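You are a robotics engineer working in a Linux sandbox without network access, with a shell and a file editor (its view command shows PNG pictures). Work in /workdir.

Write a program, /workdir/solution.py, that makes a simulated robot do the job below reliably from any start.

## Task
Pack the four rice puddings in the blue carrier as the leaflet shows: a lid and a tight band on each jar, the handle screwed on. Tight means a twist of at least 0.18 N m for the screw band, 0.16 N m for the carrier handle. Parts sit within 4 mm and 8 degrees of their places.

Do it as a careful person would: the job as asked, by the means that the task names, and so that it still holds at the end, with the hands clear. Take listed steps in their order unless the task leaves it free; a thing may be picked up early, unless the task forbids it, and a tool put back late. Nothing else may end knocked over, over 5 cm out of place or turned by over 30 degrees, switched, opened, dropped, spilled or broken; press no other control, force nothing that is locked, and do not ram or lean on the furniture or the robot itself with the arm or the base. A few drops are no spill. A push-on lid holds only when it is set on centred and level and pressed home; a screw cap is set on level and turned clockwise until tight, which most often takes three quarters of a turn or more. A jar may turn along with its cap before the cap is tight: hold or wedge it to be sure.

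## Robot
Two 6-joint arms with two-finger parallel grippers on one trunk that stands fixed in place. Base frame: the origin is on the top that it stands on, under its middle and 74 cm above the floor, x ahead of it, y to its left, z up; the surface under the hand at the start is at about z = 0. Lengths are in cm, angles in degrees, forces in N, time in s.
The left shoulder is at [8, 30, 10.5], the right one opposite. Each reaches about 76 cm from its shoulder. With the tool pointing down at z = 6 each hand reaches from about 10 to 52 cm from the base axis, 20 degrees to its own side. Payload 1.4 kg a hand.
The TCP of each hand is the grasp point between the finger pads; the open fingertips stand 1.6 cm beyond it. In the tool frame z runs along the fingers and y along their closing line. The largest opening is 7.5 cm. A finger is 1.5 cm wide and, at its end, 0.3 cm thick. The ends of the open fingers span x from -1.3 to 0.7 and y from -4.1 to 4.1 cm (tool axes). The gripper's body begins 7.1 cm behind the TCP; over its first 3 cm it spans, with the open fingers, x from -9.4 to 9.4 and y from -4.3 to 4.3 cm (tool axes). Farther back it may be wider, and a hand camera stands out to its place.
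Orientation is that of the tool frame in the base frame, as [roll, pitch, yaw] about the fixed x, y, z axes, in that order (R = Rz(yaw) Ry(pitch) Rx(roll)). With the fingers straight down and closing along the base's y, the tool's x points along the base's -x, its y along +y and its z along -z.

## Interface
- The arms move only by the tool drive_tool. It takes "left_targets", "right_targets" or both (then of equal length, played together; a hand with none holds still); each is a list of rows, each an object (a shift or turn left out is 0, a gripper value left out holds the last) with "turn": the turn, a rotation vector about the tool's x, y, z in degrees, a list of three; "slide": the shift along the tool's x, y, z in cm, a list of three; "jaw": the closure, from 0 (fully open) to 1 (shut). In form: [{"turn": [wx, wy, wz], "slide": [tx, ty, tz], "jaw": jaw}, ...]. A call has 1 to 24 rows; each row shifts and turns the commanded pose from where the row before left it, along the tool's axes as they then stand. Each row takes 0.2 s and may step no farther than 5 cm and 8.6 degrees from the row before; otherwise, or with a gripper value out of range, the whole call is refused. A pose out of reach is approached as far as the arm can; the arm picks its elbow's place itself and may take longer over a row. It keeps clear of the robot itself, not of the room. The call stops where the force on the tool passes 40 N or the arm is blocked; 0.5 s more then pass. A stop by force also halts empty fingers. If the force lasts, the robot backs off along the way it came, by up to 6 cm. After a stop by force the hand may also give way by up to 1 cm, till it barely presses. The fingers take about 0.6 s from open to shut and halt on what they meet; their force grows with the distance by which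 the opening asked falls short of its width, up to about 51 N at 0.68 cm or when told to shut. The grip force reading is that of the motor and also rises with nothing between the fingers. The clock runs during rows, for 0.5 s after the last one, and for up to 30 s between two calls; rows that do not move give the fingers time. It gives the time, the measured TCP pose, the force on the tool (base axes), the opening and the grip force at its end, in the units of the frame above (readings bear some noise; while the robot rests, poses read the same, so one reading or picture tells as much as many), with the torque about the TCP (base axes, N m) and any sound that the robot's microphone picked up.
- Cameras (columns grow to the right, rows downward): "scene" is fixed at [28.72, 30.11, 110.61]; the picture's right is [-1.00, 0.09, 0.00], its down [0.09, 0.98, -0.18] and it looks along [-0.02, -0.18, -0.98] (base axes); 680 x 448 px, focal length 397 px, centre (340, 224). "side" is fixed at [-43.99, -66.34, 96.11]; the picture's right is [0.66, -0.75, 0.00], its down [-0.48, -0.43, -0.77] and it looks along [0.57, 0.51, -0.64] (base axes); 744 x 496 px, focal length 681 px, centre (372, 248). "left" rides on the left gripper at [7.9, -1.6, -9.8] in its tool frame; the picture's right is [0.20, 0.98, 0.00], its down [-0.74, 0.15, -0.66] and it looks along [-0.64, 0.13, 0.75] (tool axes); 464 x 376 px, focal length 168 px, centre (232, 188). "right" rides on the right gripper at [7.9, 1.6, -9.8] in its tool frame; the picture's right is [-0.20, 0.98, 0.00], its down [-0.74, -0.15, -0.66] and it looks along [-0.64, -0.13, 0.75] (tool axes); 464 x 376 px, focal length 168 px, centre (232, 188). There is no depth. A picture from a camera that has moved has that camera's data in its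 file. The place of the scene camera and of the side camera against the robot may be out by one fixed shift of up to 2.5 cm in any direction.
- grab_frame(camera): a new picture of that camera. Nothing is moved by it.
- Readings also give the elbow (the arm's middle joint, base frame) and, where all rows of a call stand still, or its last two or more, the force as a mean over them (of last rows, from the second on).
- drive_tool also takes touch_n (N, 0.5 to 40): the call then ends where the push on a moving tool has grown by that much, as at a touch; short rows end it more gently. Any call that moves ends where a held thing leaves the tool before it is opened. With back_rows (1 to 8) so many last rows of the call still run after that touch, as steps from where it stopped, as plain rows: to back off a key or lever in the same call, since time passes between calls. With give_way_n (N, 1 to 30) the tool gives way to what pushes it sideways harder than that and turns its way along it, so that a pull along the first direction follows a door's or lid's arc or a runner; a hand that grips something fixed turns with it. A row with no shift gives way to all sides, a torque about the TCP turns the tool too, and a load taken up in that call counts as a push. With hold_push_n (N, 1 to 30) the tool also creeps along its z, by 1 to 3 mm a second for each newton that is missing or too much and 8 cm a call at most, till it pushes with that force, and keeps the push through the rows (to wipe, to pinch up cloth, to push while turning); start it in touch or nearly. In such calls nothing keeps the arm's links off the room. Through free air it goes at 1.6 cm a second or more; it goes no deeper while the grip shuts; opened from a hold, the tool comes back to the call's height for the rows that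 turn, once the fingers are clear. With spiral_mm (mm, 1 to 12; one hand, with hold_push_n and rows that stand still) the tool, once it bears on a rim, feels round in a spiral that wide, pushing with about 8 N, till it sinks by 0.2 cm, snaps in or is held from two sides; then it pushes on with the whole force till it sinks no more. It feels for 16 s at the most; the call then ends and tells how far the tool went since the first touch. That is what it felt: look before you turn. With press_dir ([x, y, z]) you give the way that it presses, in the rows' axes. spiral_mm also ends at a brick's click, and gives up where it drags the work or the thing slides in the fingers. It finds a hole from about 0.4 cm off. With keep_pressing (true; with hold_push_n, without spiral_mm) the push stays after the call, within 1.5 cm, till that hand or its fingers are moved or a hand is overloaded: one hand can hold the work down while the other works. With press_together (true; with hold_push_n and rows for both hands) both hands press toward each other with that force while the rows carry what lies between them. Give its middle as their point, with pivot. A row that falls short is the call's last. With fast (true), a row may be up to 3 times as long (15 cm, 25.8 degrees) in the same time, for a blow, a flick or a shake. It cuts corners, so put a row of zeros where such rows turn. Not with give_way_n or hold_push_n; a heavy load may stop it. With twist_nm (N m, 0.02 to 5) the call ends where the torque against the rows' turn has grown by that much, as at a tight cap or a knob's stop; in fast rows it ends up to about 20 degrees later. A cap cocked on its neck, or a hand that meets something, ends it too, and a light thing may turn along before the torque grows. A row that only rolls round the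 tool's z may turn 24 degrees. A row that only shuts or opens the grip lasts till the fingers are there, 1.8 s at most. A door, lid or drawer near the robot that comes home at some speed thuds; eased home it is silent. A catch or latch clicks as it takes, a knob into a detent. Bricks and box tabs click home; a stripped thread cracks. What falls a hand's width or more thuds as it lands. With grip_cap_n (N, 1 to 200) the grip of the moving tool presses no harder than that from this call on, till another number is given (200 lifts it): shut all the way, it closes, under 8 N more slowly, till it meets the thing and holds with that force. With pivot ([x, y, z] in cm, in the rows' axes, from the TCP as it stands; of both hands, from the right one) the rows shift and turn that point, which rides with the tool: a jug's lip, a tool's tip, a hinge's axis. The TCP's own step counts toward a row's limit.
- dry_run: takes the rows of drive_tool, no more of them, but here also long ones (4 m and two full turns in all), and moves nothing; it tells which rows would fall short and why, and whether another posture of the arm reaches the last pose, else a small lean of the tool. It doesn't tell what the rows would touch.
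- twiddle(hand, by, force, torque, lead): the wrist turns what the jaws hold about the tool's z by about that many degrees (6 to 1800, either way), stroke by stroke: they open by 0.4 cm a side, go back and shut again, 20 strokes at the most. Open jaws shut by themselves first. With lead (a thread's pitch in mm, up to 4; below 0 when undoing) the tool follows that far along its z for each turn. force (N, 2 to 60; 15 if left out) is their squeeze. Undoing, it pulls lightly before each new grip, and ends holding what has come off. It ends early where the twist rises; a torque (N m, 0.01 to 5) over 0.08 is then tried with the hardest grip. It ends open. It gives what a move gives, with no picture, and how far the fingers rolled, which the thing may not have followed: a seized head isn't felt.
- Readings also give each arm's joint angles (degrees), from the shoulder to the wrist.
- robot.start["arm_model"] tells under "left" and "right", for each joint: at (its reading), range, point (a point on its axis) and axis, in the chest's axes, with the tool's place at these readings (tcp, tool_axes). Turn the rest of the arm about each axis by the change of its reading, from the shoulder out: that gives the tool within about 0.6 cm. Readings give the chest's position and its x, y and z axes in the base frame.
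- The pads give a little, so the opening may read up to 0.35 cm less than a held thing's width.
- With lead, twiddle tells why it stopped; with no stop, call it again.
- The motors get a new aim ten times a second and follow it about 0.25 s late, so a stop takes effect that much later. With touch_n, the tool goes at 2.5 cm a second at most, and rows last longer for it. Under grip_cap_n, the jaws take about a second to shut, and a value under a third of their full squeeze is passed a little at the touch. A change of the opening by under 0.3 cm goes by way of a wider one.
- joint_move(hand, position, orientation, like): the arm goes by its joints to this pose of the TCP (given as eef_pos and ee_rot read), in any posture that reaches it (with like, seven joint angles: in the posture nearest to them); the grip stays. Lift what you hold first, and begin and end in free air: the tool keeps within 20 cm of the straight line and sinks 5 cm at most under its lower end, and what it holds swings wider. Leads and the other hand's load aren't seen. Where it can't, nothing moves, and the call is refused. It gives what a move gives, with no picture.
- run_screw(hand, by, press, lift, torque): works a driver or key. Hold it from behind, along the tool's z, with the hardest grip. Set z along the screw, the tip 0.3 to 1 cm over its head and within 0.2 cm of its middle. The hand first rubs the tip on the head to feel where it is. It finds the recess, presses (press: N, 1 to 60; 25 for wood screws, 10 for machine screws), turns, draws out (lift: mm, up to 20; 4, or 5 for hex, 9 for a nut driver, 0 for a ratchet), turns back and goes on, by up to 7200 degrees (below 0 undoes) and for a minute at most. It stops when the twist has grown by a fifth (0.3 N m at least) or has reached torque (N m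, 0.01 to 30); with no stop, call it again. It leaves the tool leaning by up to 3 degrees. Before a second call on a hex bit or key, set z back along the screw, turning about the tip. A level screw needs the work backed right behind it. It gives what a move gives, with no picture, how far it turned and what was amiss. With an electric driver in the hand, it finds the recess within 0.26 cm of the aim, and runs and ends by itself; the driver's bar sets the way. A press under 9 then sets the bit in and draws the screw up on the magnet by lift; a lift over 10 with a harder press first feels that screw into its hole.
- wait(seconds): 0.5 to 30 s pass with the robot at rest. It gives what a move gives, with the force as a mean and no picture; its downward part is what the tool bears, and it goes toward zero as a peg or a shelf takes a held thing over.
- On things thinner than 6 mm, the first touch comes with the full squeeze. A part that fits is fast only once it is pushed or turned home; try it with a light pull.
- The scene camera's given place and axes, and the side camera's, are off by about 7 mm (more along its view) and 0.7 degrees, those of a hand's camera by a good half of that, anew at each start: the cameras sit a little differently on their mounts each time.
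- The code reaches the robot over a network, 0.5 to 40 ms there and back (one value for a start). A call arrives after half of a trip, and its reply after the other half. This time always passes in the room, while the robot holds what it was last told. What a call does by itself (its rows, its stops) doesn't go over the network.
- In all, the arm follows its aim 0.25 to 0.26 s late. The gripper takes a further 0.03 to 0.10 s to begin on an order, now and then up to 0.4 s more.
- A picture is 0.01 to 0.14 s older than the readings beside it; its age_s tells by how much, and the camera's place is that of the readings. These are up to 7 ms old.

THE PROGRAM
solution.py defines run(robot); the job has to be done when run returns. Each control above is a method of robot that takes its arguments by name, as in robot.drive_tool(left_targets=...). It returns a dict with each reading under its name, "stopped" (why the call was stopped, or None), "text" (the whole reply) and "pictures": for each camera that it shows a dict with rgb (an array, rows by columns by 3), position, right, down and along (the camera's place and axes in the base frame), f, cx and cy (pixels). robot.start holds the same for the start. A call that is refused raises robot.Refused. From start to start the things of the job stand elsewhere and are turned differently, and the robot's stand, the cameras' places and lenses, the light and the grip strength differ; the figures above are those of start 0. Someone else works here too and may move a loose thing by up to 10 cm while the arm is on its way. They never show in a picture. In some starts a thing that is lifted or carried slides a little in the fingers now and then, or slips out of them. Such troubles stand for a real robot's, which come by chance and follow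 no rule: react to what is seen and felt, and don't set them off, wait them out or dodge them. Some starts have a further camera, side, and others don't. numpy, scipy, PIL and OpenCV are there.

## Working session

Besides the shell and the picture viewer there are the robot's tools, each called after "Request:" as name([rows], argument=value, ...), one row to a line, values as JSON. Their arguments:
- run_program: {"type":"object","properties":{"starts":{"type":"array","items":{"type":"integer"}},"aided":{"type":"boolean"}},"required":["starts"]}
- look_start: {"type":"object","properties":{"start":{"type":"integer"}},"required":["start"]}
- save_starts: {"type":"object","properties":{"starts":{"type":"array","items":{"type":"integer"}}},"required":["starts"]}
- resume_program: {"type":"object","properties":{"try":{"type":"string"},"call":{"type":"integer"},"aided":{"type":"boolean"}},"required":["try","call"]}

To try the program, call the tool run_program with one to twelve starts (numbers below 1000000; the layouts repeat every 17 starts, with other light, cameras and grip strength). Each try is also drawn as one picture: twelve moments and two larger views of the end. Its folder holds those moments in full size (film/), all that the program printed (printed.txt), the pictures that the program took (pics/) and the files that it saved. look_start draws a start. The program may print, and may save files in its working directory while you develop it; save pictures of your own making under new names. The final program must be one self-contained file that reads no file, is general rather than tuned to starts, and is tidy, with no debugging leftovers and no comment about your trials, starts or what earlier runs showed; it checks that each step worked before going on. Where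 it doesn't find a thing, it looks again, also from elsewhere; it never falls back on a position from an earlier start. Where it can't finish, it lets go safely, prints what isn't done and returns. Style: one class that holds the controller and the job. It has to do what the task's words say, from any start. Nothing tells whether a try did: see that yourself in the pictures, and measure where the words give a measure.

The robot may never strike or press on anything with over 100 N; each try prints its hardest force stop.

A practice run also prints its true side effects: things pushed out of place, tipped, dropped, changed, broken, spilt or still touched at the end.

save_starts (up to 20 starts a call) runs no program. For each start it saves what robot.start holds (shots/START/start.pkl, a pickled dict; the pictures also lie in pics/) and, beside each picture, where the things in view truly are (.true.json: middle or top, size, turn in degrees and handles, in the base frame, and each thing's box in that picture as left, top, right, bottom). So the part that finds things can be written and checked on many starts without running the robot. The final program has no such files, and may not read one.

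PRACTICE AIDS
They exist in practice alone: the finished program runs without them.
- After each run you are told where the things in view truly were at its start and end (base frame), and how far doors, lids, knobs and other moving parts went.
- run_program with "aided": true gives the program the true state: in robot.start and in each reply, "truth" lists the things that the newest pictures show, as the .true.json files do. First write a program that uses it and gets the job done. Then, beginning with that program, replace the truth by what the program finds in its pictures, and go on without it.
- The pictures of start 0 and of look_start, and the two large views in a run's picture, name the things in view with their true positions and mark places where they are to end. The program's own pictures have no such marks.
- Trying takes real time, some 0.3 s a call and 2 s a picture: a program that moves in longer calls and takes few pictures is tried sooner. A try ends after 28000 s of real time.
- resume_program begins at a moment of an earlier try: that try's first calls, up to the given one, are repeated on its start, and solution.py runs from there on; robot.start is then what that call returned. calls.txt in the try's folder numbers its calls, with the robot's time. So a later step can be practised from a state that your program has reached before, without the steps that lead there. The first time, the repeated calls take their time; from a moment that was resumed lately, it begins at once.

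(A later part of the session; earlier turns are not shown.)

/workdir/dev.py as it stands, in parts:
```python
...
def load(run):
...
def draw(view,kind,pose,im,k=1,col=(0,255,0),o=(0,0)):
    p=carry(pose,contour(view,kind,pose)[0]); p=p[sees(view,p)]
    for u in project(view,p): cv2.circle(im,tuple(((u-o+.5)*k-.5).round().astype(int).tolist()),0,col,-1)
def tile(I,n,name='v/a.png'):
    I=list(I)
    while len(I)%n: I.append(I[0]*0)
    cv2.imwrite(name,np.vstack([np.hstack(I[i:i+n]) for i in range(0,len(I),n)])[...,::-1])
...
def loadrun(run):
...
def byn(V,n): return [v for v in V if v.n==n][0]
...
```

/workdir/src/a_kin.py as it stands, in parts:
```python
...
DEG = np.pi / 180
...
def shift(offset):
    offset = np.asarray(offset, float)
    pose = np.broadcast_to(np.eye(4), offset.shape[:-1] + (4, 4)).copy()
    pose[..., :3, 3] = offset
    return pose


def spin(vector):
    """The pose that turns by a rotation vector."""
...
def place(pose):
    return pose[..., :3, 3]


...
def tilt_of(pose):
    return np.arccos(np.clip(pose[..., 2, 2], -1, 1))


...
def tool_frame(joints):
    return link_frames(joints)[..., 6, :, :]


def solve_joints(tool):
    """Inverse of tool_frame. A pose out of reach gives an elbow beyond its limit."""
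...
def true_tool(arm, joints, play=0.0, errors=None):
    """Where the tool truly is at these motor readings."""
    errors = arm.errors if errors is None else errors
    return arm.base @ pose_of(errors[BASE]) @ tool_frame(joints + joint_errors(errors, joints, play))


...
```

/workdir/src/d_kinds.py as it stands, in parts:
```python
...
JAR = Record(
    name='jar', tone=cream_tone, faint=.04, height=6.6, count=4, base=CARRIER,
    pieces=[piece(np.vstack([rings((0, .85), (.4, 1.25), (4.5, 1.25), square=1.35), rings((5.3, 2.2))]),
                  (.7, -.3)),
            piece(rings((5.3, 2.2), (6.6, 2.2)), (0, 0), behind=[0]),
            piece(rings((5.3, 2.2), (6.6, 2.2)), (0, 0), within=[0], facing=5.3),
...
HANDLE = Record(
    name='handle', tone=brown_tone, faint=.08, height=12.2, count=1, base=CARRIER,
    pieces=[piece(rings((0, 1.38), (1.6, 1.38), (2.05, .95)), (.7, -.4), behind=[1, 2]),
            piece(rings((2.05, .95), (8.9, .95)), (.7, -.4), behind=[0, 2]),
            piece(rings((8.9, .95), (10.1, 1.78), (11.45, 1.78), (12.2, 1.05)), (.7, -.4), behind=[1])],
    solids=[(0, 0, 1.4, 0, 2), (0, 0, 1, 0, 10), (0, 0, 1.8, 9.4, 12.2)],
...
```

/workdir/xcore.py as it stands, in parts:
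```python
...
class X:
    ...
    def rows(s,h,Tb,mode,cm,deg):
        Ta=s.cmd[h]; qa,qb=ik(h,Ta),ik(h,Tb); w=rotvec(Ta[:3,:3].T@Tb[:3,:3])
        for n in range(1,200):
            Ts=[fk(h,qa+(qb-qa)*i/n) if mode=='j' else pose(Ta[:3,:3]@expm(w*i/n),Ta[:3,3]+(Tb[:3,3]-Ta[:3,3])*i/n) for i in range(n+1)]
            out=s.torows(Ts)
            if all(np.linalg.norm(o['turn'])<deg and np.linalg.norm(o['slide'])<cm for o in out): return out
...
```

```bash
cd /workdir && for s in 0 3; do echo == $s; grep -n -B12 SETBACK runs/013_start$s/log.txt | cut -c1-190 | head -60; done
```

```text
== 0
57- 227 #171   carrier 0.87 n152 [-0.11 -0.05 -0.  ] -0.2 [([30.3, 11.9, 2.0], 25.0)]
58- 228 #172     low cmd 1.50 [ 0.14 -0.13  1.4 ] F [-0.3, 1.5, 0.5]
59- 229 #173     low cmd 1.00 [ 0.15 -0.08  0.94] F [1.3, 1.6, 0.6]
60- 230 #174     low cmd 0.94 [ 0.14 -0.08  0.94] F [1.1, 0.7, -0.9]
61- 231 #175     low cmd 0.94 [ 0.13 -0.06  0.93] F [0.3, -0.6, -0.3]
62- 232 #176     low cmd -0.45 [0.11 0.06 0.01] F [1.6, 2.2, 1.9]
63- 232 #176   lower True
64- 235 #179   measure lid 0.78 n89 [ 0.08 -0.03  0.07] tilt 1.3 TRUE d[ 0.06 -0.04 -0.07] z8.1 tilt 0 yaw 126.0
65- 235 #179 PICK lid right lean 26 cost 0.1 [ 41.94 -23.59   1.  ] seat 1 [22.1  14.43  7.  ] [11.  7. 27. 24. -3.  3.]
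66- 238 #182   measure lid 0.78 n79 [-0.11  0.13  0.01] tilt 0.0 TRUE d[-0.35 -0.21 -0.  ] z2.1 tilt 0 yaw 24.0
67- 243 #186   grip 1.28 16.2 [0.01 0.02 0.01]
68- 248 #189    ! ['stopped in row 12 (right hand): the held thing left the tool; the commanded pose is now the measured one']
69: 248 #189 SETBACK RuntimeError('the lid has slipped out')
--
163- 541 #381   grip 5.14 30.5 [-0.11 -0.08  0.15]
164- 546 #385   hold 0.77 n138 [-0.17 -0.    0.04] [-0.1 -1.3  0.1] gap 5.08 tilt 0.2 TRUE d[-0.07 -0.24  0.23] z10.2 tilt 0 yaw -50.0
165- 546 #385   carrier 0.84 n62 [-0.11  0.01 -0.  ] 0.1 [([30.3, 11.9, 2.0], 25.0)]
166- 548 #386     low cmd 1.80 [-0.04 -0.2   2.01] F [-1.7, -1.7, -1.5]
167- 549 #387     low cmd 1.30 [ 0.07 -0.04  1.69] F [0.2, -0.6, 0.5]
168- 551 #388     low cmd -0.45 [ 0.09  0.07 -0.31] F [0.9, 0.2, 1.7]
169- 551 #388   lower True
170- 554 #389   stroke right None 74 total 74 z 8.82 M [0.01, -0.06, 0.05] F [-2.6, -6.7, -2.7] 5.08
171- 556 #392   measure band 0.82 n159 [ 0.07  0.18 -0.2 ] tilt 0.5 TRUE d[-0.08 -0.26  0.14] z7.8 tilt 0 yaw -124.0
172- 562 #395   carrier 0.52 n175 [0.22 0.25 0.  ] -0.1 [([30.3, 11.9, 2.0], 25.0)]
173- 564 #396    ! ["stopped in row 6 (right hand): the force on the tool changed by as much as was asked; the commanded pose now lies on the row's line, as far along as the tool got"]
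174- 564 #397   grip 6.98 0.1 [1.42 0.61 2.45]
175: 564 #397 SETBACK RuntimeError('the fingers missed the band')
--
180- 602 #433   measure jar 0.62 n866 [ 0.01 -0.14  0.46] tilt 0.9 TRUE d[ 0.01  0.02 -0.46] z4.3 tilt 0 yaw -64.0
181- 602 #433   measure lid 0.38 n333 [-0.61  0.15 -0.09] tilt 3.0 TRUE d[ 0.49 -0.15  0.09] z8.1 tilt 0 yaw 126.0
182- 602 #433   NOT SEATED lid 0
183- 602 #433   measure lid 0.38 n406 [0.21 0.49 0.14] tilt 4.8 TRUE d[-0.28 -0.64 -0.14] z8.1 tilt 0 yaw 39.0
184- 602 #433   NOT SEATED lid 2
185- 602 #433   measure lid 0.37 n238 [0.28 0.27 0.09] tilt 3.1 TRUE d[-0.29 -0.34 -0.09] z8.1 tilt 0 yaw 84.0
186- 602 #433   NOT SEATED lid 1
187- 602 #433   measure lid 0.86 n277 [ 0.08 -0.12  0.1 ] tilt 1.0 TRUE d[-0.02 -0.01 -0.1 ] z8.1 tilt 0 yaw 10.0
188- 602 #433   measure band 0.75 n570 [-0.03  0.05 -0.12] tilt 0.1 TRUE d[-0.04 -0.03  0.02] z7.4 tilt 0 yaw 52.0
189- 602 #433   measure band 0.80 n665 [ 0.05  0.03 -0.1 ] tilt 0.8 TRUE d[-0.07 -0.09  0.04] z7.8 tilt 0 yaw -124.0
190- 602 #433   measure band 0.77 n419 [ 0.01 -0.01 -0.13] tilt 0.9 TRUE d[ 0.   -0.    0.03] z7.4 tilt 0 yaw -127.0
191- 602 #433 STOCK bo(34,-16 t0 0.85) bo(31,44 t0 0.81) ha(34,-32 t87 0.68) ba(14,-20 t0 0.85) cpu 6 [0, 0]
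192: 602 #433 SETBACK RuntimeError('no lid is seen within reach')
193- 640 #466   carrier 0.64 n872 [ 0.01  0.03 -0.  ] 0.1 [([30.3, 11.9, 2.0], 25.0)]
194- 640 #466   measure jar 0.61 n962 [ 0.08 -0.07  0.12] tilt 3.3 TRUE d[ 0.07 -0.09 -0.11] z4.3 tilt 0 yaw 22.0
195- 640 #466   measure jar 0.57 n930 [ 0.09  0.12 -0.01] tilt 5.0 TRUE d[ 0.12 -0.12  0.02] z4.3 tilt 0 yaw 25.0
196- 640 #466   measure jar 0.62 n637 [-0.03  0.08  0.46] tilt 4.1 TRUE d[-0.08 -0.31 -0.45] z4.3 tilt 0 yaw 26.0
197- 640 #466   measure jar 0.63 n870 [ 0.08 -0.11  0.49] tilt 0.3 TRUE d[-0.02 -0.01 -0.49] z4.3 tilt 0 yaw -64.0
198- 640 #466   measure lid 0.85 n325 [ 0.07 -0.09  0.1 ] tilt 0.6 TRUE d[-0.01 -0.02 -0.1 ] z8.1 tilt 0 yaw 10.0
199- 640 #466   measure band 0.74 n607 [-0.02  0.07 -0.13] tilt 0.7 TRUE d[-0.05 -0.05  0.03] z7.4 tilt 0 yaw 52.0
200- 640 #466   measure band 0.80 n638 [ 0.03  0.02 -0.05] tilt 0.0 TRUE d[-0.04 -0.1   0.  ] z7.8 tilt 0 yaw -124.0
201- 640 #466   measure band 0.74 n397 [ 0.01  0.02 -0.11] tilt 0.7 TRUE d[ 0.   -0.03  0.01] z7.4 tilt 0 yaw -127.0
202- 640 #466 STOCK bo(34,-16 t0 0.87) bo(31,44 t0 0.81) ha(34,-32 t86 0.66) ba(14,-20 t0 0.83) cpu 6 [0, 0]
203: 640 #466 SETBACK RuntimeError('no lid is seen within reach')
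--
241- 789 #556   grip 5.06 26.0 [ 0.11  0.07 -0.19]
242- 797 #558    ! ['stopped in row 7 (left hand): the torque grew by the amount asked; the commanded pose is now the measured one']
243- 797 #558   stroke left stopped in r 179 total 463 z 8.61 M [-0.04, 0.03, 0.02] F [0.7, -0.5, 0.5] 5.06
244- 805 #562   grip 5.09 30.2 [-0.02  0.04 -0.01]
245- 806 #563    ! ['stopped in row 3 (left hand): the torque grew by the amount asked; the commanded pose is now the measured one']
246- 806 #563   stroke left stopped in r 2 total 464 z 8.81 M [-0.09, -0.06, 0.03] F [1.1, -0.5, -0.5] 5.13
247- 809 #566   carrier 0.81 n51 [ 0.02  0.03 -0.  ] 0.1 [([30.3, 11.9, 2.0], 25.0)]
== 3
184- 595 #398   stroke left None 185 total 444 z 8.69 M [0.02, 0.03, 0.06] F [-5.0, 0.4, 0.0] 5.23
185- 605 #402   grip 5.17 28.1 [ 0.02 -0.04 -0.17]
186- 608 #403    ! ['stopped in row 13 (left hand): the torque grew by the amount asked; the commanded pose is now the measured one']
187- 608 #403   stroke left stopped in r 65 total 509 z 8.54 M [-0.03, -0.04, -0.07] F [-2.9, 2.7, -2.5] 5.22
188- 613 #406   grip 5.14 27.1 [ 0.05  0.13 -0.14]
189- 614 #407    ! ['stopped in row 3 (left hand): the torque grew by the amount asked; the commanded pose is now the measured one']
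190- 614 #407   stroke left stopped in r 5 total 513 z 8.60 M [-0.06, -0.03, -0.01] F [-0.8, 2.0, -0.5] 5.16
191- 617 #410   carrier 0.81 n54 [-0.11 -0.16 -0.  ] -0.3 [([36.7, 3.5, 2.0], -97.0)]
192- 617 #410   measure band 0.75 n159 [-0.05  0.04 -0.14] tilt 0.5 TRUE d[ 0.02 -0.04  0.04] z7.4 tilt 0 yaw 19.0
193- 617 #410 PICK handle right lean 58 cost 3.0 [ 14.34 -24.68   1.49] seat 0 [35.69  3.39  2.7 ] [ 68.  17.  31.  67.  -7. -15.]
194- 625 #415   measure handle 0.74 n142 [ 0.09 -0.09  0.02] tilt 87.8 TRUE d[-0.07  0.18 -0.14] z1.6 tilt 87 yaw 175.0
195- 632 #420   grip 5.58 0.0 [-0.14  0.1   0.02]
196: 632 #420 SETBACK RuntimeError('the fingers missed the handle')
--
201- 669 #456   measure jar 0.57 n929 [ 0.02 -0.05  0.12] tilt 5.9 TRUE d[ 0.09 -0.27 -0.1 ] z4.3 tilt 0 yaw -97.0
202- 669 #456   measure lid 0.45 n372 [0.49 0.35 0.08] tilt 4.5 TRUE d[-0.47 -0.4  -0.07] z8.1 tilt 0 yaw -143.0
203- 669 #456   NOT SEATED lid 3
204- 669 #456   measure lid 0.50 n335 [-0.09  0.12 -0.07] tilt 1.2 TRUE d[-0.06 -0.13  0.07] z8.1 tilt 0 yaw 123.0
205- 669 #456   measure lid 0.40 n385 [-0.25  0.6   0.02] tilt 4.8 TRUE d[ 0.21 -0.58 -0.02] z8.1 tilt 0 yaw -165.0
206- 669 #456   NOT SEATED lid 1
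207- 669 #456   measure lid 0.42 n302 [ 0.05 -0.23 -0.03] tilt 2.5 TRUE d[-0.08  0.2   0.04] z8.1 tilt 0 yaw 83.0
208- 669 #456   measure band 0.75 n605 [ 0.01  0.08 -0.15] tilt 0.5 TRUE d[-0.03 -0.08  0.05] z7.4 tilt 0 yaw 19.0
209- 669 #456   measure band 0.72 n549 [ 0.05  0.06 -0.11] tilt 1.0 TRUE d[-0.04 -0.13  0.01] z7.4 tilt 0 yaw 98.0
210- 669 #456   measure band 0.76 n595 [ 0.07  0.04 -0.13] tilt 0.5 TRUE d[ 0.04 -0.06  0.03] z7.4 tilt 0 yaw 59.0
211- 669 #456   measure band 0.78 n650 [ 0.02  0.12 -0.11] tilt 0.6 TRUE d[-0.09 -0.11  0.01] z7.4 tilt 0 yaw 85.0
212- 669 #456 STOCK bo(34,-27 t0 0.92) bo(33,33 t0 0.89) ha(14,-25 t88 0.74) cpu 4 [0, 0]
213: 669 #456 SETBACK RuntimeError('no lid is seen within reach')
--
215- 706 #489   measure jar 0.53 n952 [-0.02 -0.01  0.34] tilt 4.4 TRUE d[ 0.13 -0.29 -0.33] z4.3 tilt 0 yaw -95.0
216- 706 #489   measure jar 0.52 n1000 [-0.07 -0.    0.09] tilt 4.6 TRUE d[-0.19  0.2  -0.08] z4.3 tilt 0 yaw -98.0
217- 706 #489   measure jar 0.57 n763 [-0.02  0.02  0.5 ] tilt 5.9 TRUE d[-0.01 -0.36 -0.48] z4.3 tilt 0 yaw 82.0
218- 706 #489   measure jar 0.56 n940 [ 0.04 -0.01  0.04] tilt 4.0 TRUE d[ 0.16 -0.01 -0.03] z4.3 tilt 0 yaw -97.0
219- 706 #489   measure lid 0.43 n360 [-0.32 -0.37 -0.19] tilt 1.7 TRUE d[0.18 0.4  0.19] z8.1 tilt 0 yaw 123.0
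220- 706 #489   NOT SEATED lid 2
221- 706 #489   measure lid 0.42 n349 [-0.05  0.01 -0.05] tilt 1.3 TRUE d[ 0.02 -0.09  0.05] z8.1 tilt 0 yaw 83.0
222- 706 #489   measure band 0.75 n616 [-0.01  0.05 -0.18] tilt 0.3 TRUE d[-0.01 -0.06  0.08] z7.4 tilt 0 yaw 19.0
223- 706 #489   measure band 0.76 n612 [ 0.04  0.03 -0.13] tilt 0.6 TRUE d[-0.04 -0.1   0.03] z7.4 tilt 0 yaw 98.0
224- 706 #489   measure band 0.76 n546 [ 0.05  0.   -0.11] tilt 0.8 TRUE d[ 0.06 -0.02  0.01] z7.4 tilt 0 yaw 59.0
225- 706 #489   measure band 0.79 n653 [-0.01  0.07 -0.1 ] tilt 0.2 TRUE d[-0.07 -0.07  0.  ] z7.4 tilt 0 yaw 85.0
226- 706 #489 STOCK bo(33,33 t0 0.91) bo(34,-27 t0 0.91) ha(15,-25 t88 0.70) cpu 3 [0, 0]
227: 706 #489 SETBACK RuntimeError('no lid is seen within reach')
228- 741 #522   carrier 0.70 n897 [-0.01  0.   -0.  ] -0.1 [([36.7, 3.5, 2.0], -97.0)]
229- 741 #522   measure jar 0.55 n902 [0.07 0.24 0.41] tilt 3.0 TRUE d[-0.2  -0.43 -0.4 ] z4.3 tilt 0 yaw -95.0
230- 741 #522   measure jar 0.55 n969 [-0.01  0.03  0.7 ] tilt 5.5 TRUE d[-0.35  0.1  -0.69] z4.3 tilt 0 yaw -98.0
231- 741 #522   NOT SEATED jar 1
232- 741 #522   measure jar 0.59 n872 [0.07 0.11 0.19] tilt 3.7 TRUE d[ 0.1  -0.34 -0.18] z4.3 tilt 0 yaw 82.0
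233- 741 #522   measure jar 0.59 n894 [ 0.09 -0.08  0.33] tilt 4.5 TRUE d[ 0.02  0.3  -0.32] z4.3 tilt 0 yaw -97.0
234- 741 #522   measure lid 0.41 n344 [-0.28 -0.29 -0.2 ] tilt 2.8 TRUE d[0.31 0.26 0.2 ] z8.1 tilt 0 yaw 83.0
235- 741 #522   measure band 0.77 n584 [-0.02  0.06 -0.15] tilt 0.9 TRUE d[-0.   -0.08  0.05] z7.4 tilt 0 yaw 19.0
236- 741 #522   measure band 0.76 n581 [ 0.05  0.07 -0.14] tilt 0.7 TRUE d[-0.05 -0.13  0.04] z7.4 tilt 0 yaw 98.0
237- 741 #522   measure band 0.73 n588 [ 0.03 -0.03 -0.17] tilt 0.6 TRUE d[ 0.07 -0.    0.07] z7.4 tilt 0 yaw 59.0
238- 741 #522   measure band 0.78 n619 [ 0.03  0.09 -0.12] tilt 0.5 TRUE d[-0.1  -0.08  0.02] z7.4 tilt 0 yaw 85.0
239- 741 #522 STOCK bo(34,-27 t0 0.90) bo(33,33 t0 0.87) ha(14,-25 t88 0.76) cpu 8 [0, 0]
240: 741 #522 SETBACK RuntimeError('no jar is seen within reach')
241- 783 #555   carrier 0.64 n1079 [-0.03  0.01 -0.  ] 0.2 [([36.7, 3.5, 2.0], -97.0)]
242- 783 #555   measure jar 0.51 n939 [-0.01 -0.02  0.11] tilt 3.6 TRUE d[ 0.21 -0.08 -0.11] z4.3 tilt 0 yaw -95.0
243- 783 #555   measure jar 0.59 n904 [-0.03 -0.14  0.09] tilt 3.4 TRUE d[ 0.15  0.31 -0.08] z4.3 tilt 0 yaw 82.0
244- 783 #555   measure jar 0.56 n909 [0.04 0.   0.05] tilt 5.2 TRUE d[ 0.16 -0.21 -0.03] z4.3 tilt 0 yaw -97.0
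245- 783 #555   measure lid 0.41 n334 [-0.37  0.26 -0.18] tilt 1.9 TRUE d[ 0.39 -0.36  0.18] z8.1 tilt 0 yaw 83.0
246- 783 #555   NOT SEATED lid 0
```

```bash
cd /workdir && cat > t25.py <<'E'
import pickle,sys,numpy as np
np.set_printoptions(precision=2,suppress=True,linewidth=220)
def show(run,t0,t1):
    C,M=pickle.load(open(f'runs/{run}/calls.pkl','rb'))
    for k,r in C:
        if t0<=r['t']<=t1:
            h='left' if 'left_targets' in k else 'right'; rows=k[h+'_targets']
            print('%.1f'%r['t'],h,len(rows),np.sum([x.get('slide',[0,0,0]) for x in rows],0),[round(x['jaw'],2) for x in rows if 'jaw' in x],{a:b for a,b in k.items() if 'targets' not in a},r[h+'_eef_pos'],r[h+'_contact_force'],r[h+'_grip_width'],r[h+'_finger_force'],(r['stopped'] or '')[:50])
if __name__=='__main__': show(sys.argv[1],float(sys.argv[2]),float(sys.argv[3]))
E
python t25.py 013_start0 553 566; echo; python t25.py 013_start3 622 634; echo; grep -n -B6 -A3 "#351" runs/013_start0/log.txt | cut -c1-200; for s in 5 15; do echo == $s; grep -B5 "missed the jar" runs/013_start$s/log.txt | cut -c1-200; done; echo == 7;  grep -B32 "lid does not" runs/013_start7/log.txt | cut -c1-160 | head -36
```

```text
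553.9 right 14 [0.13 0.43 0.21] [] {'twist_nm': 0.26} [35.06, 12.05, 9.78] [-2.6, -6.7, -2.7] 5.08 27.9 
555.0 right 2 [0 0 0] [0.07] {'grip_cap_n': 30} [35.0, 11.95, 9.53] [1.3, 1.5, -0.5] 6.98 0.0 
556.5 right 5 [-1.15  0.54 -3.77] [] {} [34.28, 12.14, 13.12] [-2.1, -5.5, -3.7] 6.98 0.0 
561.8 right 23 [-0.69 -6.87 -0.46] [0.07] {} [36.44, 10.88, 14.08] [0.7, 2.2, 0.2] 6.98 0.1 
563.6 right 10 [0.98 0.41 4.15] [] {'touch_n': 14} [37.2, 12.11, 12.68] [2.9, 2.7, 1.8] 6.98 0.2 stopped in row 6 (right hand): the force on the to
564.5 right 2 [0 0 0] [0.07] {'grip_cap_n': 30} [37.19, 12.1, 12.67] [2.5, 2.3, 2.5] 6.98 0.1 
566.0 right 5 [-0.86 -0.77 -4.12] [] {} [38.34, 12.11, 17.33] [-2.4, -2.1, -2.9] 6.98 0.0 

624.8 right 19 [ 3.95 35.49 17.28] [0.25] {} [15.09, -14.08, 6.16] [0.5, 0.0, 0.4] 5.6 0.2 
627.5 right 10 [-0.65 -0.15  4.21] [] {'touch_n': 14} [15.08, -15.45, 2.03] [-2.0, -3.9, 0.0] 5.6 0.1 
628.4 right 2 [ 0.06 -0.19  0.15] [] {'touch_n': 14} [15.21, -15.54, 1.97] [-0.8, -0.5, 0.6] 5.6 0.0 
630.6 right 2 [0 0 0] [1.0] {'grip_cap_n': 40} [15.28, -15.61, 1.85] [-0.1, 1.0, -0.3] 3.36 33.0 
631.8 right 2 [0 0 0] [0.25] {'grip_cap_n': 40} [15.29, -15.62, 1.86] [-0.4, -0.1, 0.2] 5.58 0.0 
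633.3 right 5 [ 0.79  0.05 -4.02] [] {} [15.5, -14.62, 5.59] [1.0, -1.3, -0.5] 5.58 0.0 

141- 464 #341     stir [0.07 0.12 0.21] F [-1.3, 0.8, 0.7]
142- 464 #341   lower True
143- 467 #342   stroke right None 80 total 80 z 9.60 M [0.04, 0.01, 0.07] F [-0.3, -2.5, -0.9] 5.11
144- 470 #345   measure band 0.78 n147 [0.11 0.02 0.04] tilt 0.4 TRUE d[-0.   -0.04  0.02] z7.9 tilt 0 yaw -28.0
145- 476 #348   carrier 0.66 n47 [ 0.07 -0.12 -0.  ] -0.1 [([30.3, 11.9, 2.0], 25.0)]
146- 480 #350   grip 5.07 25.8 [0.32 0.35 0.67]
147: 481 #351    ! ['stopped in row 5 (right hand): the held thing left the tool; the commanded pose is now the measured one']
148: 481 #351   stroke right stopped in r 21 total 100 z 10.31 M [0.02, -0.01, 0.01] F [2.6, 4.0, 2.9] 3.07
149- 487 #356   grip 5.21 27.3 [ 0.1   0.05 -0.35]
150- 494 #358   stroke right None 160 total 260 z 8.61 M [0.06, 0.04, 0.06] F [-1.2, -3.3, 0.4] 5.21
151- 502 #362   grip 5.08 30.3 [-0.17  0.21  0.14]
== 5
 133 #98   lower True
 136 #101   measure jar 0.64 n238 [-0.01 -0.05 -0.04] tilt 0.7 TRUE d[0.04 0.06 0.04] z4.3 tilt 0 yaw 8.0
 136 #101 PICK jar left lean 20 cost 1.2 [21.7  46.96  1.01] seat 3 [44.59 17.03  1.  ] [ 44. -14.  43.  45.  12. -38.]
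 139 #104   measure jar 0.55 n217 [-0.04  0.2   0.01] tilt 0.1 TRUE d[ 0.06 -0.27 -0.02] z4.3 tilt 0 yaw 172.0
 147 #109   grip 7.44 0.1 [ 0.06 -0.12 -0.13]
 147 #109 SETBACK RuntimeError('the fingers missed the jar')
== 15
 235 #186   measure jar 0.65 n893 [ 0.06 -0.03  0.22] tilt 2.1 TRUE d[ 0.    0.03 -0.22] z4.3 tilt 0 yaw -7.0
 235 #186 STOCK bo(36,42 t0 0.87) bo(36,-16 t0 0.82) ha(37,-10 t0 0.87) ja(51,36 t18 0.63) li(32,-1 t7 0.82) li(19,16 t0 0.82) li(30,-23 t0 0.81) li(20,-0 t0 0.81) ba(19,-22 t0 0.82) ba(16,-9 t0 0.82)
 235 #186 PICK jar left lean 36 cost 2.9 [50.83 36.01  0.72] seat 3 [33.   21.12  1.  ] [ 5. 30. -7. 45.  3. 10.]
 250 #189   measure jar 0.62 n201 [0.4  0.19 0.  ] tilt 17.8 TRUE d[-0.27 -0.99 -0.77] z3.1 tilt 90 yaw 172.0
 257 #194   grip 7.45 0.0 [ 0.17 -0.27 -0.48]
 257 #194 SETBACK RuntimeError('the fingers missed the jar')
== 7
 362 #275 STOCK bo(33,53 t0 0.88) bo(34,-6 t0 0.86) ha(36,-11 t0 0.89) li(29,-13 t0 0.85) ba(15,-4 t0 0.84) ba(18,-14 t11 0.83) ba(25,-19 t0 0.81) ba(19,11 t0 0
 362 #275 PICK lid left lean 34 cost 1.1 [ 29.11 -12.64   1.  ] seat 1 [30.24 23.26  7.  ] [-68.  40. -20.  52.  30. -60.]
 374 #278   measure lid 0.80 n79 [-0.08  0.17  0.  ] tilt 0.0 TRUE d[ 0.17 -0.15 -0.  ] z2.1 tilt 0 yaw -91.0
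 379 #282   grip 1.3 15.6 [-0.12 -0.04  0.07]
 384 #286   hold 0.89 n56 [ 0.   -0.   -0.04] [ 0.2 -2.2  0. ] gap 1.3 tilt 2.0 TRUE d[ 0.23 -0.11 -0.07] z9.9 tilt 1 yaw -107.0
 384 #286   carrier 0.74 n174 [ 0.16 -0.09 -0.  ] -0.8 [([38.2, 21.4, 2.0], -61.0)]
 385 #287     low cmd 1.50 [-0.06  0.    1.3 ] F [-0.7, 0.6, -1.6]
 386 #288     low cmd 1.00 [ 0.05 -0.02  1.15] F [0.7, -0.2, 0.1]
 388 #289     low cmd -0.45 [ 0.71 -0.2   0.6 ] F [0.9, 0.2, 4.2]
 398 #291     stir [ 0.94 -0.32  0.56] F [-0.9, -0.2, 3.6]
 398 #291   lower False
 399 #293   hold 0.88 n55 [ 0.04 -0.01 -0.04] [ 0.3 -2.4  0.1] gap 1.3 tilt 0.1 TRUE d[ 0.4  -0.02 -0.14] z9.9 tilt 3 yaw -108.0
 399 #293   carrier 0.72 n172 [-0.06 -0.1  -0.  ] -0.2 [([38.2, 21.4, 2.0], -61.0)]
 401 #294     low cmd 1.50 [-0.06  0.01  1.54] F [0.4, -0.2, -0.2]
 402 #295     low cmd 1.00 [0.01 0.   1.09] F [0.2, 0.3, -0.1]
 404 #296     low cmd -0.45 [ 0.9  -0.23  0.6 ] F [0.9, 0.7, 3.5]
 413 #298     stir [ 1.07 -0.29  0.57] F [-1.0, 0.6, 3.0]
 413 #298   lower False
 415 #300   hold 0.86 n55 [ 0.06 -0.01 -0.05] [ 0.3 -2.   0.1] gap 1.3 tilt 0.5 TRUE d[ 0.34 -0.09 -0.07] z9.9 tilt 4 yaw -108.0
 415 #300   carrier 0.68 n171 [ 0.08  0.02 -0.  ] 0.0 [([38.2, 21.4, 2.0], -61.0)]
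 416 #301     low cmd 1.50 [0.07 0.01 1.63] F [-0.2, -0.1, 0.6]
 417 #302     low cmd 1.00 [-0.01  0.02  0.86] F [1.0, 0.5, 0.5]
 419 #303     low cmd -0.45 [ 0.68 -0.16  0.56] F [-0.2, 0.0, 4.7]
 429 #305     stir [ 0.92 -0.29  0.56] F [-0.5, -0.2, 3.4]
 429 #305   lower False
 430 #307   hold 0.84 n55 [ 0.06 -0.01 -0.06] [ 0.3 -1.7  0. ] gap 1.3 tilt 0.4 TRUE d[ 0.41 -0.04 -0.05] z10.0 tilt 3 yaw -108.0
 430 #307   carrier 0.70 n175 [-0.12 -0.06 -0.  ] 0.6 [([38.2, 21.4, 2.0], -61.0)]
 431 #308     low cmd 1.50 [-0.05  0.08  1.53] F [0.8, -0.3, -0.4]
 432 #309     low cmd 1.00 [ 0.   -0.04  1.08] F [-1.8, 1.4, 0.0]
 434 #310     low cmd -0.45 [ 0.03 -0.11  0.58] F [-3.3, 1.2, 8.0]
 444 #312     stir [ 0.89 -0.35  0.53] F [0.1, 0.3, 2.8]
 444 #312   lower False
 445 #313 SETBACK RuntimeError('the lid does not go into its place')
```

```bash
cd /workdir && python t25.py 013_start0 470 483; echo; python t25.py 013_start5 137 148; cat > t26.py <<'E'
from dev import *
C,M=pickle.load(open('runs/013_start0/calls.pkl','rb'))
for m in M:
    if m['n'] in range(345,352) or m['n'] in range(391,398): print(m['n'],m['by'],'q0',(m['q0']/DEG).round(1),'aim0',(solve_joints(m['aim0'])/DEG).round(1),'goal',(m['path'][-1]/DEG).round(1),'got',(m['q']/DEG).round(1),place(tool_frame(m['q']))-place(tool_frame(m['path'][-1])))
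A,V=loadrun('013_start3'); v=byn(V,415); h=[t for t in v.things if t.kind is HANDLE][0]
im=cv2.resize(v.image,None,fx=2,fy=2); draw(v,HANDLE,h.pose,im,2); 
A,V=loadrun('013_start5'); v=byn(V,104); h=min([t for t in v.things if t.kind is JAR],key=lambda t:norm(place(t.pose)-[21.7,47,1]))
im2=cv2.resize(v.image,None,fx=2,fy=2); draw(v,JAR,h.pose,im2,2); tile([im,im2],2)
E
python t26.py
```

```text
470.2 right 5 [-1.4   0.61 -4.58] [] {} [20.91, 16.86, 14.69] [2.0, 10.8, 3.5] 6.98 0.0 
475.6 right 23 [-0.39 -9.17  0.71] [0.07] {} [23.81, 15.77, 14.15] [0.5, 0.9, 1.0] 6.98 0.0 
478.2 right 10 [1.07 0.7  4.1 ] [] {'touch_n': 14} [23.15, 16.13, 10.18] [-0.7, -3.4, -1.3] 6.98 0.2 
479.7 right 2 [0 0 0] [1.0] {'grip_cap_n': 30} [23.53, 16.42, 10.56] [4.8, 7.7, 4.3] 5.07 25.8 
481.2 right 24 [0.04 1.47 0.27] [] {'twist_nm': 0.26} [22.83, 15.81, 11.26] [2.6, 4.0, 2.9] 3.07 13.5 stopped in row 5 (right hand): the held thing left
482.3 right 2 [0 0 0] [0.07] {'grip_cap_n': 30} [22.96, 15.77, 11.26] [-0.7, -2.3, -0.5] 7.05 0.0 

139.4 left 13 [-7.92 49.4   2.17] [0.01] {} [22.31, 46.08, 10.26] [1.4, 0.1, -1.3] 7.37 0.1 
143.7 left 18 [ 0.74 -0.09  5.49] [] {'touch_n': 14} [22.61, 46.96, 5.22] [-0.4, 0.0, 0.3] 7.37 0.1 
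144.6 left 2 [-0.13  0.14  0.08] [] {'touch_n': 14} [22.41, 46.99, 5.02] [-0.5, -0.9, 0.1] 7.37 0.0 
145.9 left 2 [0 0 0] [1.0] {'grip_cap_n': 45} [22.37, 47.08, 5.03] [1.3, 0.3, 0.4] 5.84 40.7 
147.0 left 2 [0 0 0] [0.01] {'grip_cap_n': 45} [22.33, 47.11, 5.03] [-0.2, -0.4, 0.5] 7.44 0.1 
347 travel q0 [ 76.8  43.9 -50.5  83.7 -27.7  85.6] aim0 [ 77.   44.1 -50.8  84.  -27.8  85.7] goal [ 65.   41.4 -44.8  79.5  25.  -84.8] got [ 65.   40.6 -43.5  78.5  25.4 -84.7] [-0.11  0.07  0.11]
349 glide q0 [ 65.   40.6 -43.5  78.5  25.4 -84.7] aim0 [ 65.   41.2 -44.5  79.3  25.1 -84.8] goal [ 66.2  47.5 -46.7  80.8  24.5 -83.6] got [ 66.1  47.1 -46.6  80.8  25.  -84.1] [-0.02  0.03  0.34]
351 follow q0 [ 65.9  47.1 -47.5  80.4  24.8 -83.7] aim0 [ 66.1  47.2 -46.6  80.8  24.7 -83.9] goal [ 75.4  47.5 -45.8  80.2 -27.4  84.6] got [ 66.7  37.  -30.8  64.8  21.8 -60.4] [ 0.83 -0.76  1.66]
391 glide q0 [ 59.1  52.9 -55.5  81.7 -25.7  77.5] aim0 [ 59.2  52.4 -55.2  81.9 -25.8  78. ] goal [ 60.2  45.2 -50.2  78.7 -26.3  78.7] got [ 60.   46.2 -50.8  79.  -26.1  78.2] [ 0.09 -0.01 -0.61]
394 travel q0 [ 60.   46.2 -50.8  79.  -26.1  78.2] aim0 [ 60.1  45.4 -50.3  78.8 -26.3  78.5] goal [ 49.8  44.9 -50.9  79.8  24.7 -79.5] got [ 50.   45.4 -51.4  79.   24.4 -79.4] [ 0.21  0.42 -0.07]
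396 glide q0 [ 50.   45.4 -51.4  79.   24.4 -79.4] aim0 [ 49.9  45.  -51.1  79.6  24.6 -79.5] goal [ 51.1  54.4 -59.6  84.4  24.1 -78.2] got [ 50.3  48.8 -54.1  77.5  24.2 -79. ] [1.35 0.64 2.72]
```

View /workdir/v/a.png

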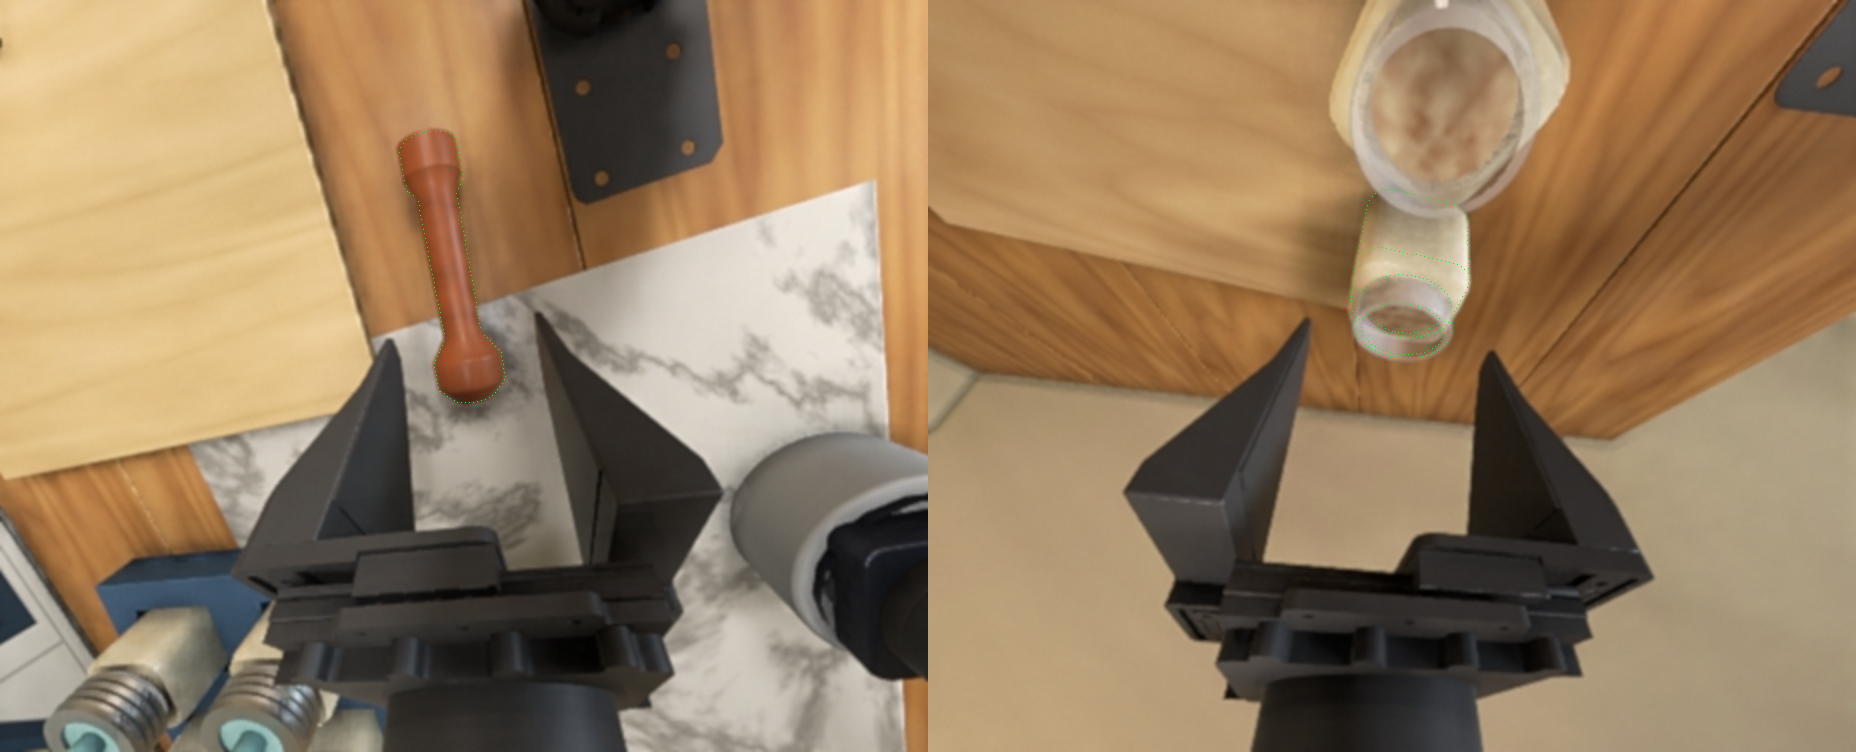

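```bash
cd /workdir
grep -H -B4 "slipped out" runs/013_start*/log.txt | grep -E "PICK|left the tool|grip" | cut -c1-170; cat > t26.py <<'E'
from dev import *
import re
for s in (0,2,5,12,13,15,7,1,11):
    C,M=pickle.load(open(f'runs/013_start{s}/calls.pkl','rb')); A=None
    for i,(k,r) in enumerate(C):
        if r['stopped'] and 'left the tool' in r['stopped'] and 'twist_nm' not in k:
            if A is None: A,V=loadrun(f'013_start{s}')
            h='left' if 'left_targets' in k else 'right'; a=[a for a in A if a.name==h][0]
            def T(r): return true_tool(a,solve_joints(inv(a.base)@shift(r[h+'_eef_pos'])@spin(Rotation.from_euler('xyz',r[h+'_ee_rot'],degrees=True).as_rotvec())))
            j=max(j for j in range(i) if any(x.get('jaw')==1 for x in C[j][0].get(h+'_targets',[])))
            g=T(C[j][1]); t=T(r); n=int(re.search(r'row (\d+)',r['stopped'])[1]); rows=k[h+'_targets']
            print(s,r['t'],'since grip %.1f'%(r['t']-C[j][1]['t']),'from',place(g),'at',place(t),'tilt %.0f'%(tilt_of(t@inv(g))/DEG),'speed',[round(5*norm(x['slide']),0) for x in rows[max(n-3,0):n]],'turn',[round(5*norm(x.get('turn',0)),0) for x in rows[max(n-3,0):n]],r[h+'_grip_width'],r.get('sound'))
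E
python t26.py; grep -l slipped runs/013_start*/printed.txt
```

```text
runs/013_start0/log.txt- 235 #179 PICK lid right lean 26 cost 0.1 [ 41.94 -23.59   1.  ] seat 1 [22.1  14.43  7.  ] [11.  7. 27. 24. -3.  3.]
runs/013_start0/log.txt- 243 #186   grip 1.28 16.2 [0.01 0.02 0.01]
runs/013_start0/log.txt- 248 #189    ! ['stopped in row 12 (right hand): the held thing left the tool; the commanded pose is now the measured one']
runs/013_start12/log.txt- 334 #230 PICK jar left lean 20 cost 1.8 [27.92 24.1   1.01] seat 1 [34.42  8.58  1.  ] [-14. -18.  46.  41.  -3.  11.]
runs/013_start12/log.txt- 352 #236   grip 5.17 43.4 [-0.03  0.07 -0.02]
runs/013_start12/log.txt- 356 #239    ! ['stopped in row 9 (left hand): the held thing left the tool; the commanded pose is now the measured one']
runs/013_start15/log.txt- 184 #139 PICK jar left lean 45 cost 3.9 [49.72 41.29  1.09] seat 3 [32.99 21.29  1.  ] [ 14.  35. -16.  53.  -3.  11.]
runs/013_start15/log.txt- 195 #147   grip 5.19 41.6 [ 0.08 -0.13  0.21]
runs/013_start15/log.txt- 199 #150    ! ['stopped in row 8 (left hand): the held thing left the tool; the commanded pose is now the measured one']
runs/013_start2/log.txt- 140 #101 PICK jar left lean 20 cost 0.9 [36.49 29.53  0.98] seat 2 [45.45 14.31  1.  ] [  0.   2.  29.  41. -10.  33.]
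runs/013_start2/log.txt- 147 #107   grip 5.16 44.4 [ 0.19 -0.09  0.09]
runs/013_start2/log.txt- 151 #110    ! ['stopped in row 9 (left hand): the held thing left the tool; the commanded pose is now the measured one']
0 247.6 since grip 4.3 from [ 41.38 -23.57   4.01] at [35.77  0.22 11.71] tilt 0 speed [np.float64(14.0), np.float64(14.0), np.float64(15.0)] turn [np.float64(19.0), np.float64(19.0), np.float64(19.0)] 0.01 None
2 151.4 since grip 4.2 from [36.39 29.53  5.18] at [45.23 14.4   8.96] tilt 1 speed [np.float64(15.0), np.float64(12.0), np.float64(0.0)] turn [np.float64(15.0), np.float64(3.0), np.float64(0.0)] 0.4 None
12 356.3 since grip 3.9 from [27.67 24.3   5.1 ] at [34.    8.85  9.13] tilt 0 speed [np.float64(14.0), np.float64(12.0), np.float64(0.0)] turn [np.float64(20.0), np.float64(5.0), np.float64(0.0)] 0.33 None
15 199.1 since grip 3.7 from [50.84 41.31  5.32] at [51.11 40.93 25.46] tilt 17 speed [np.float64(15.0), np.float64(14.0), np.float64(15.0)] turn [np.float64(15.0), np.float64(6.0), np.float64(6.0)] 0.32 None
runs/013_start0/printed.txt
runs/013_start12/printed.txt
runs/013_start15/printed.txt
runs/013_start2/printed.txt
```

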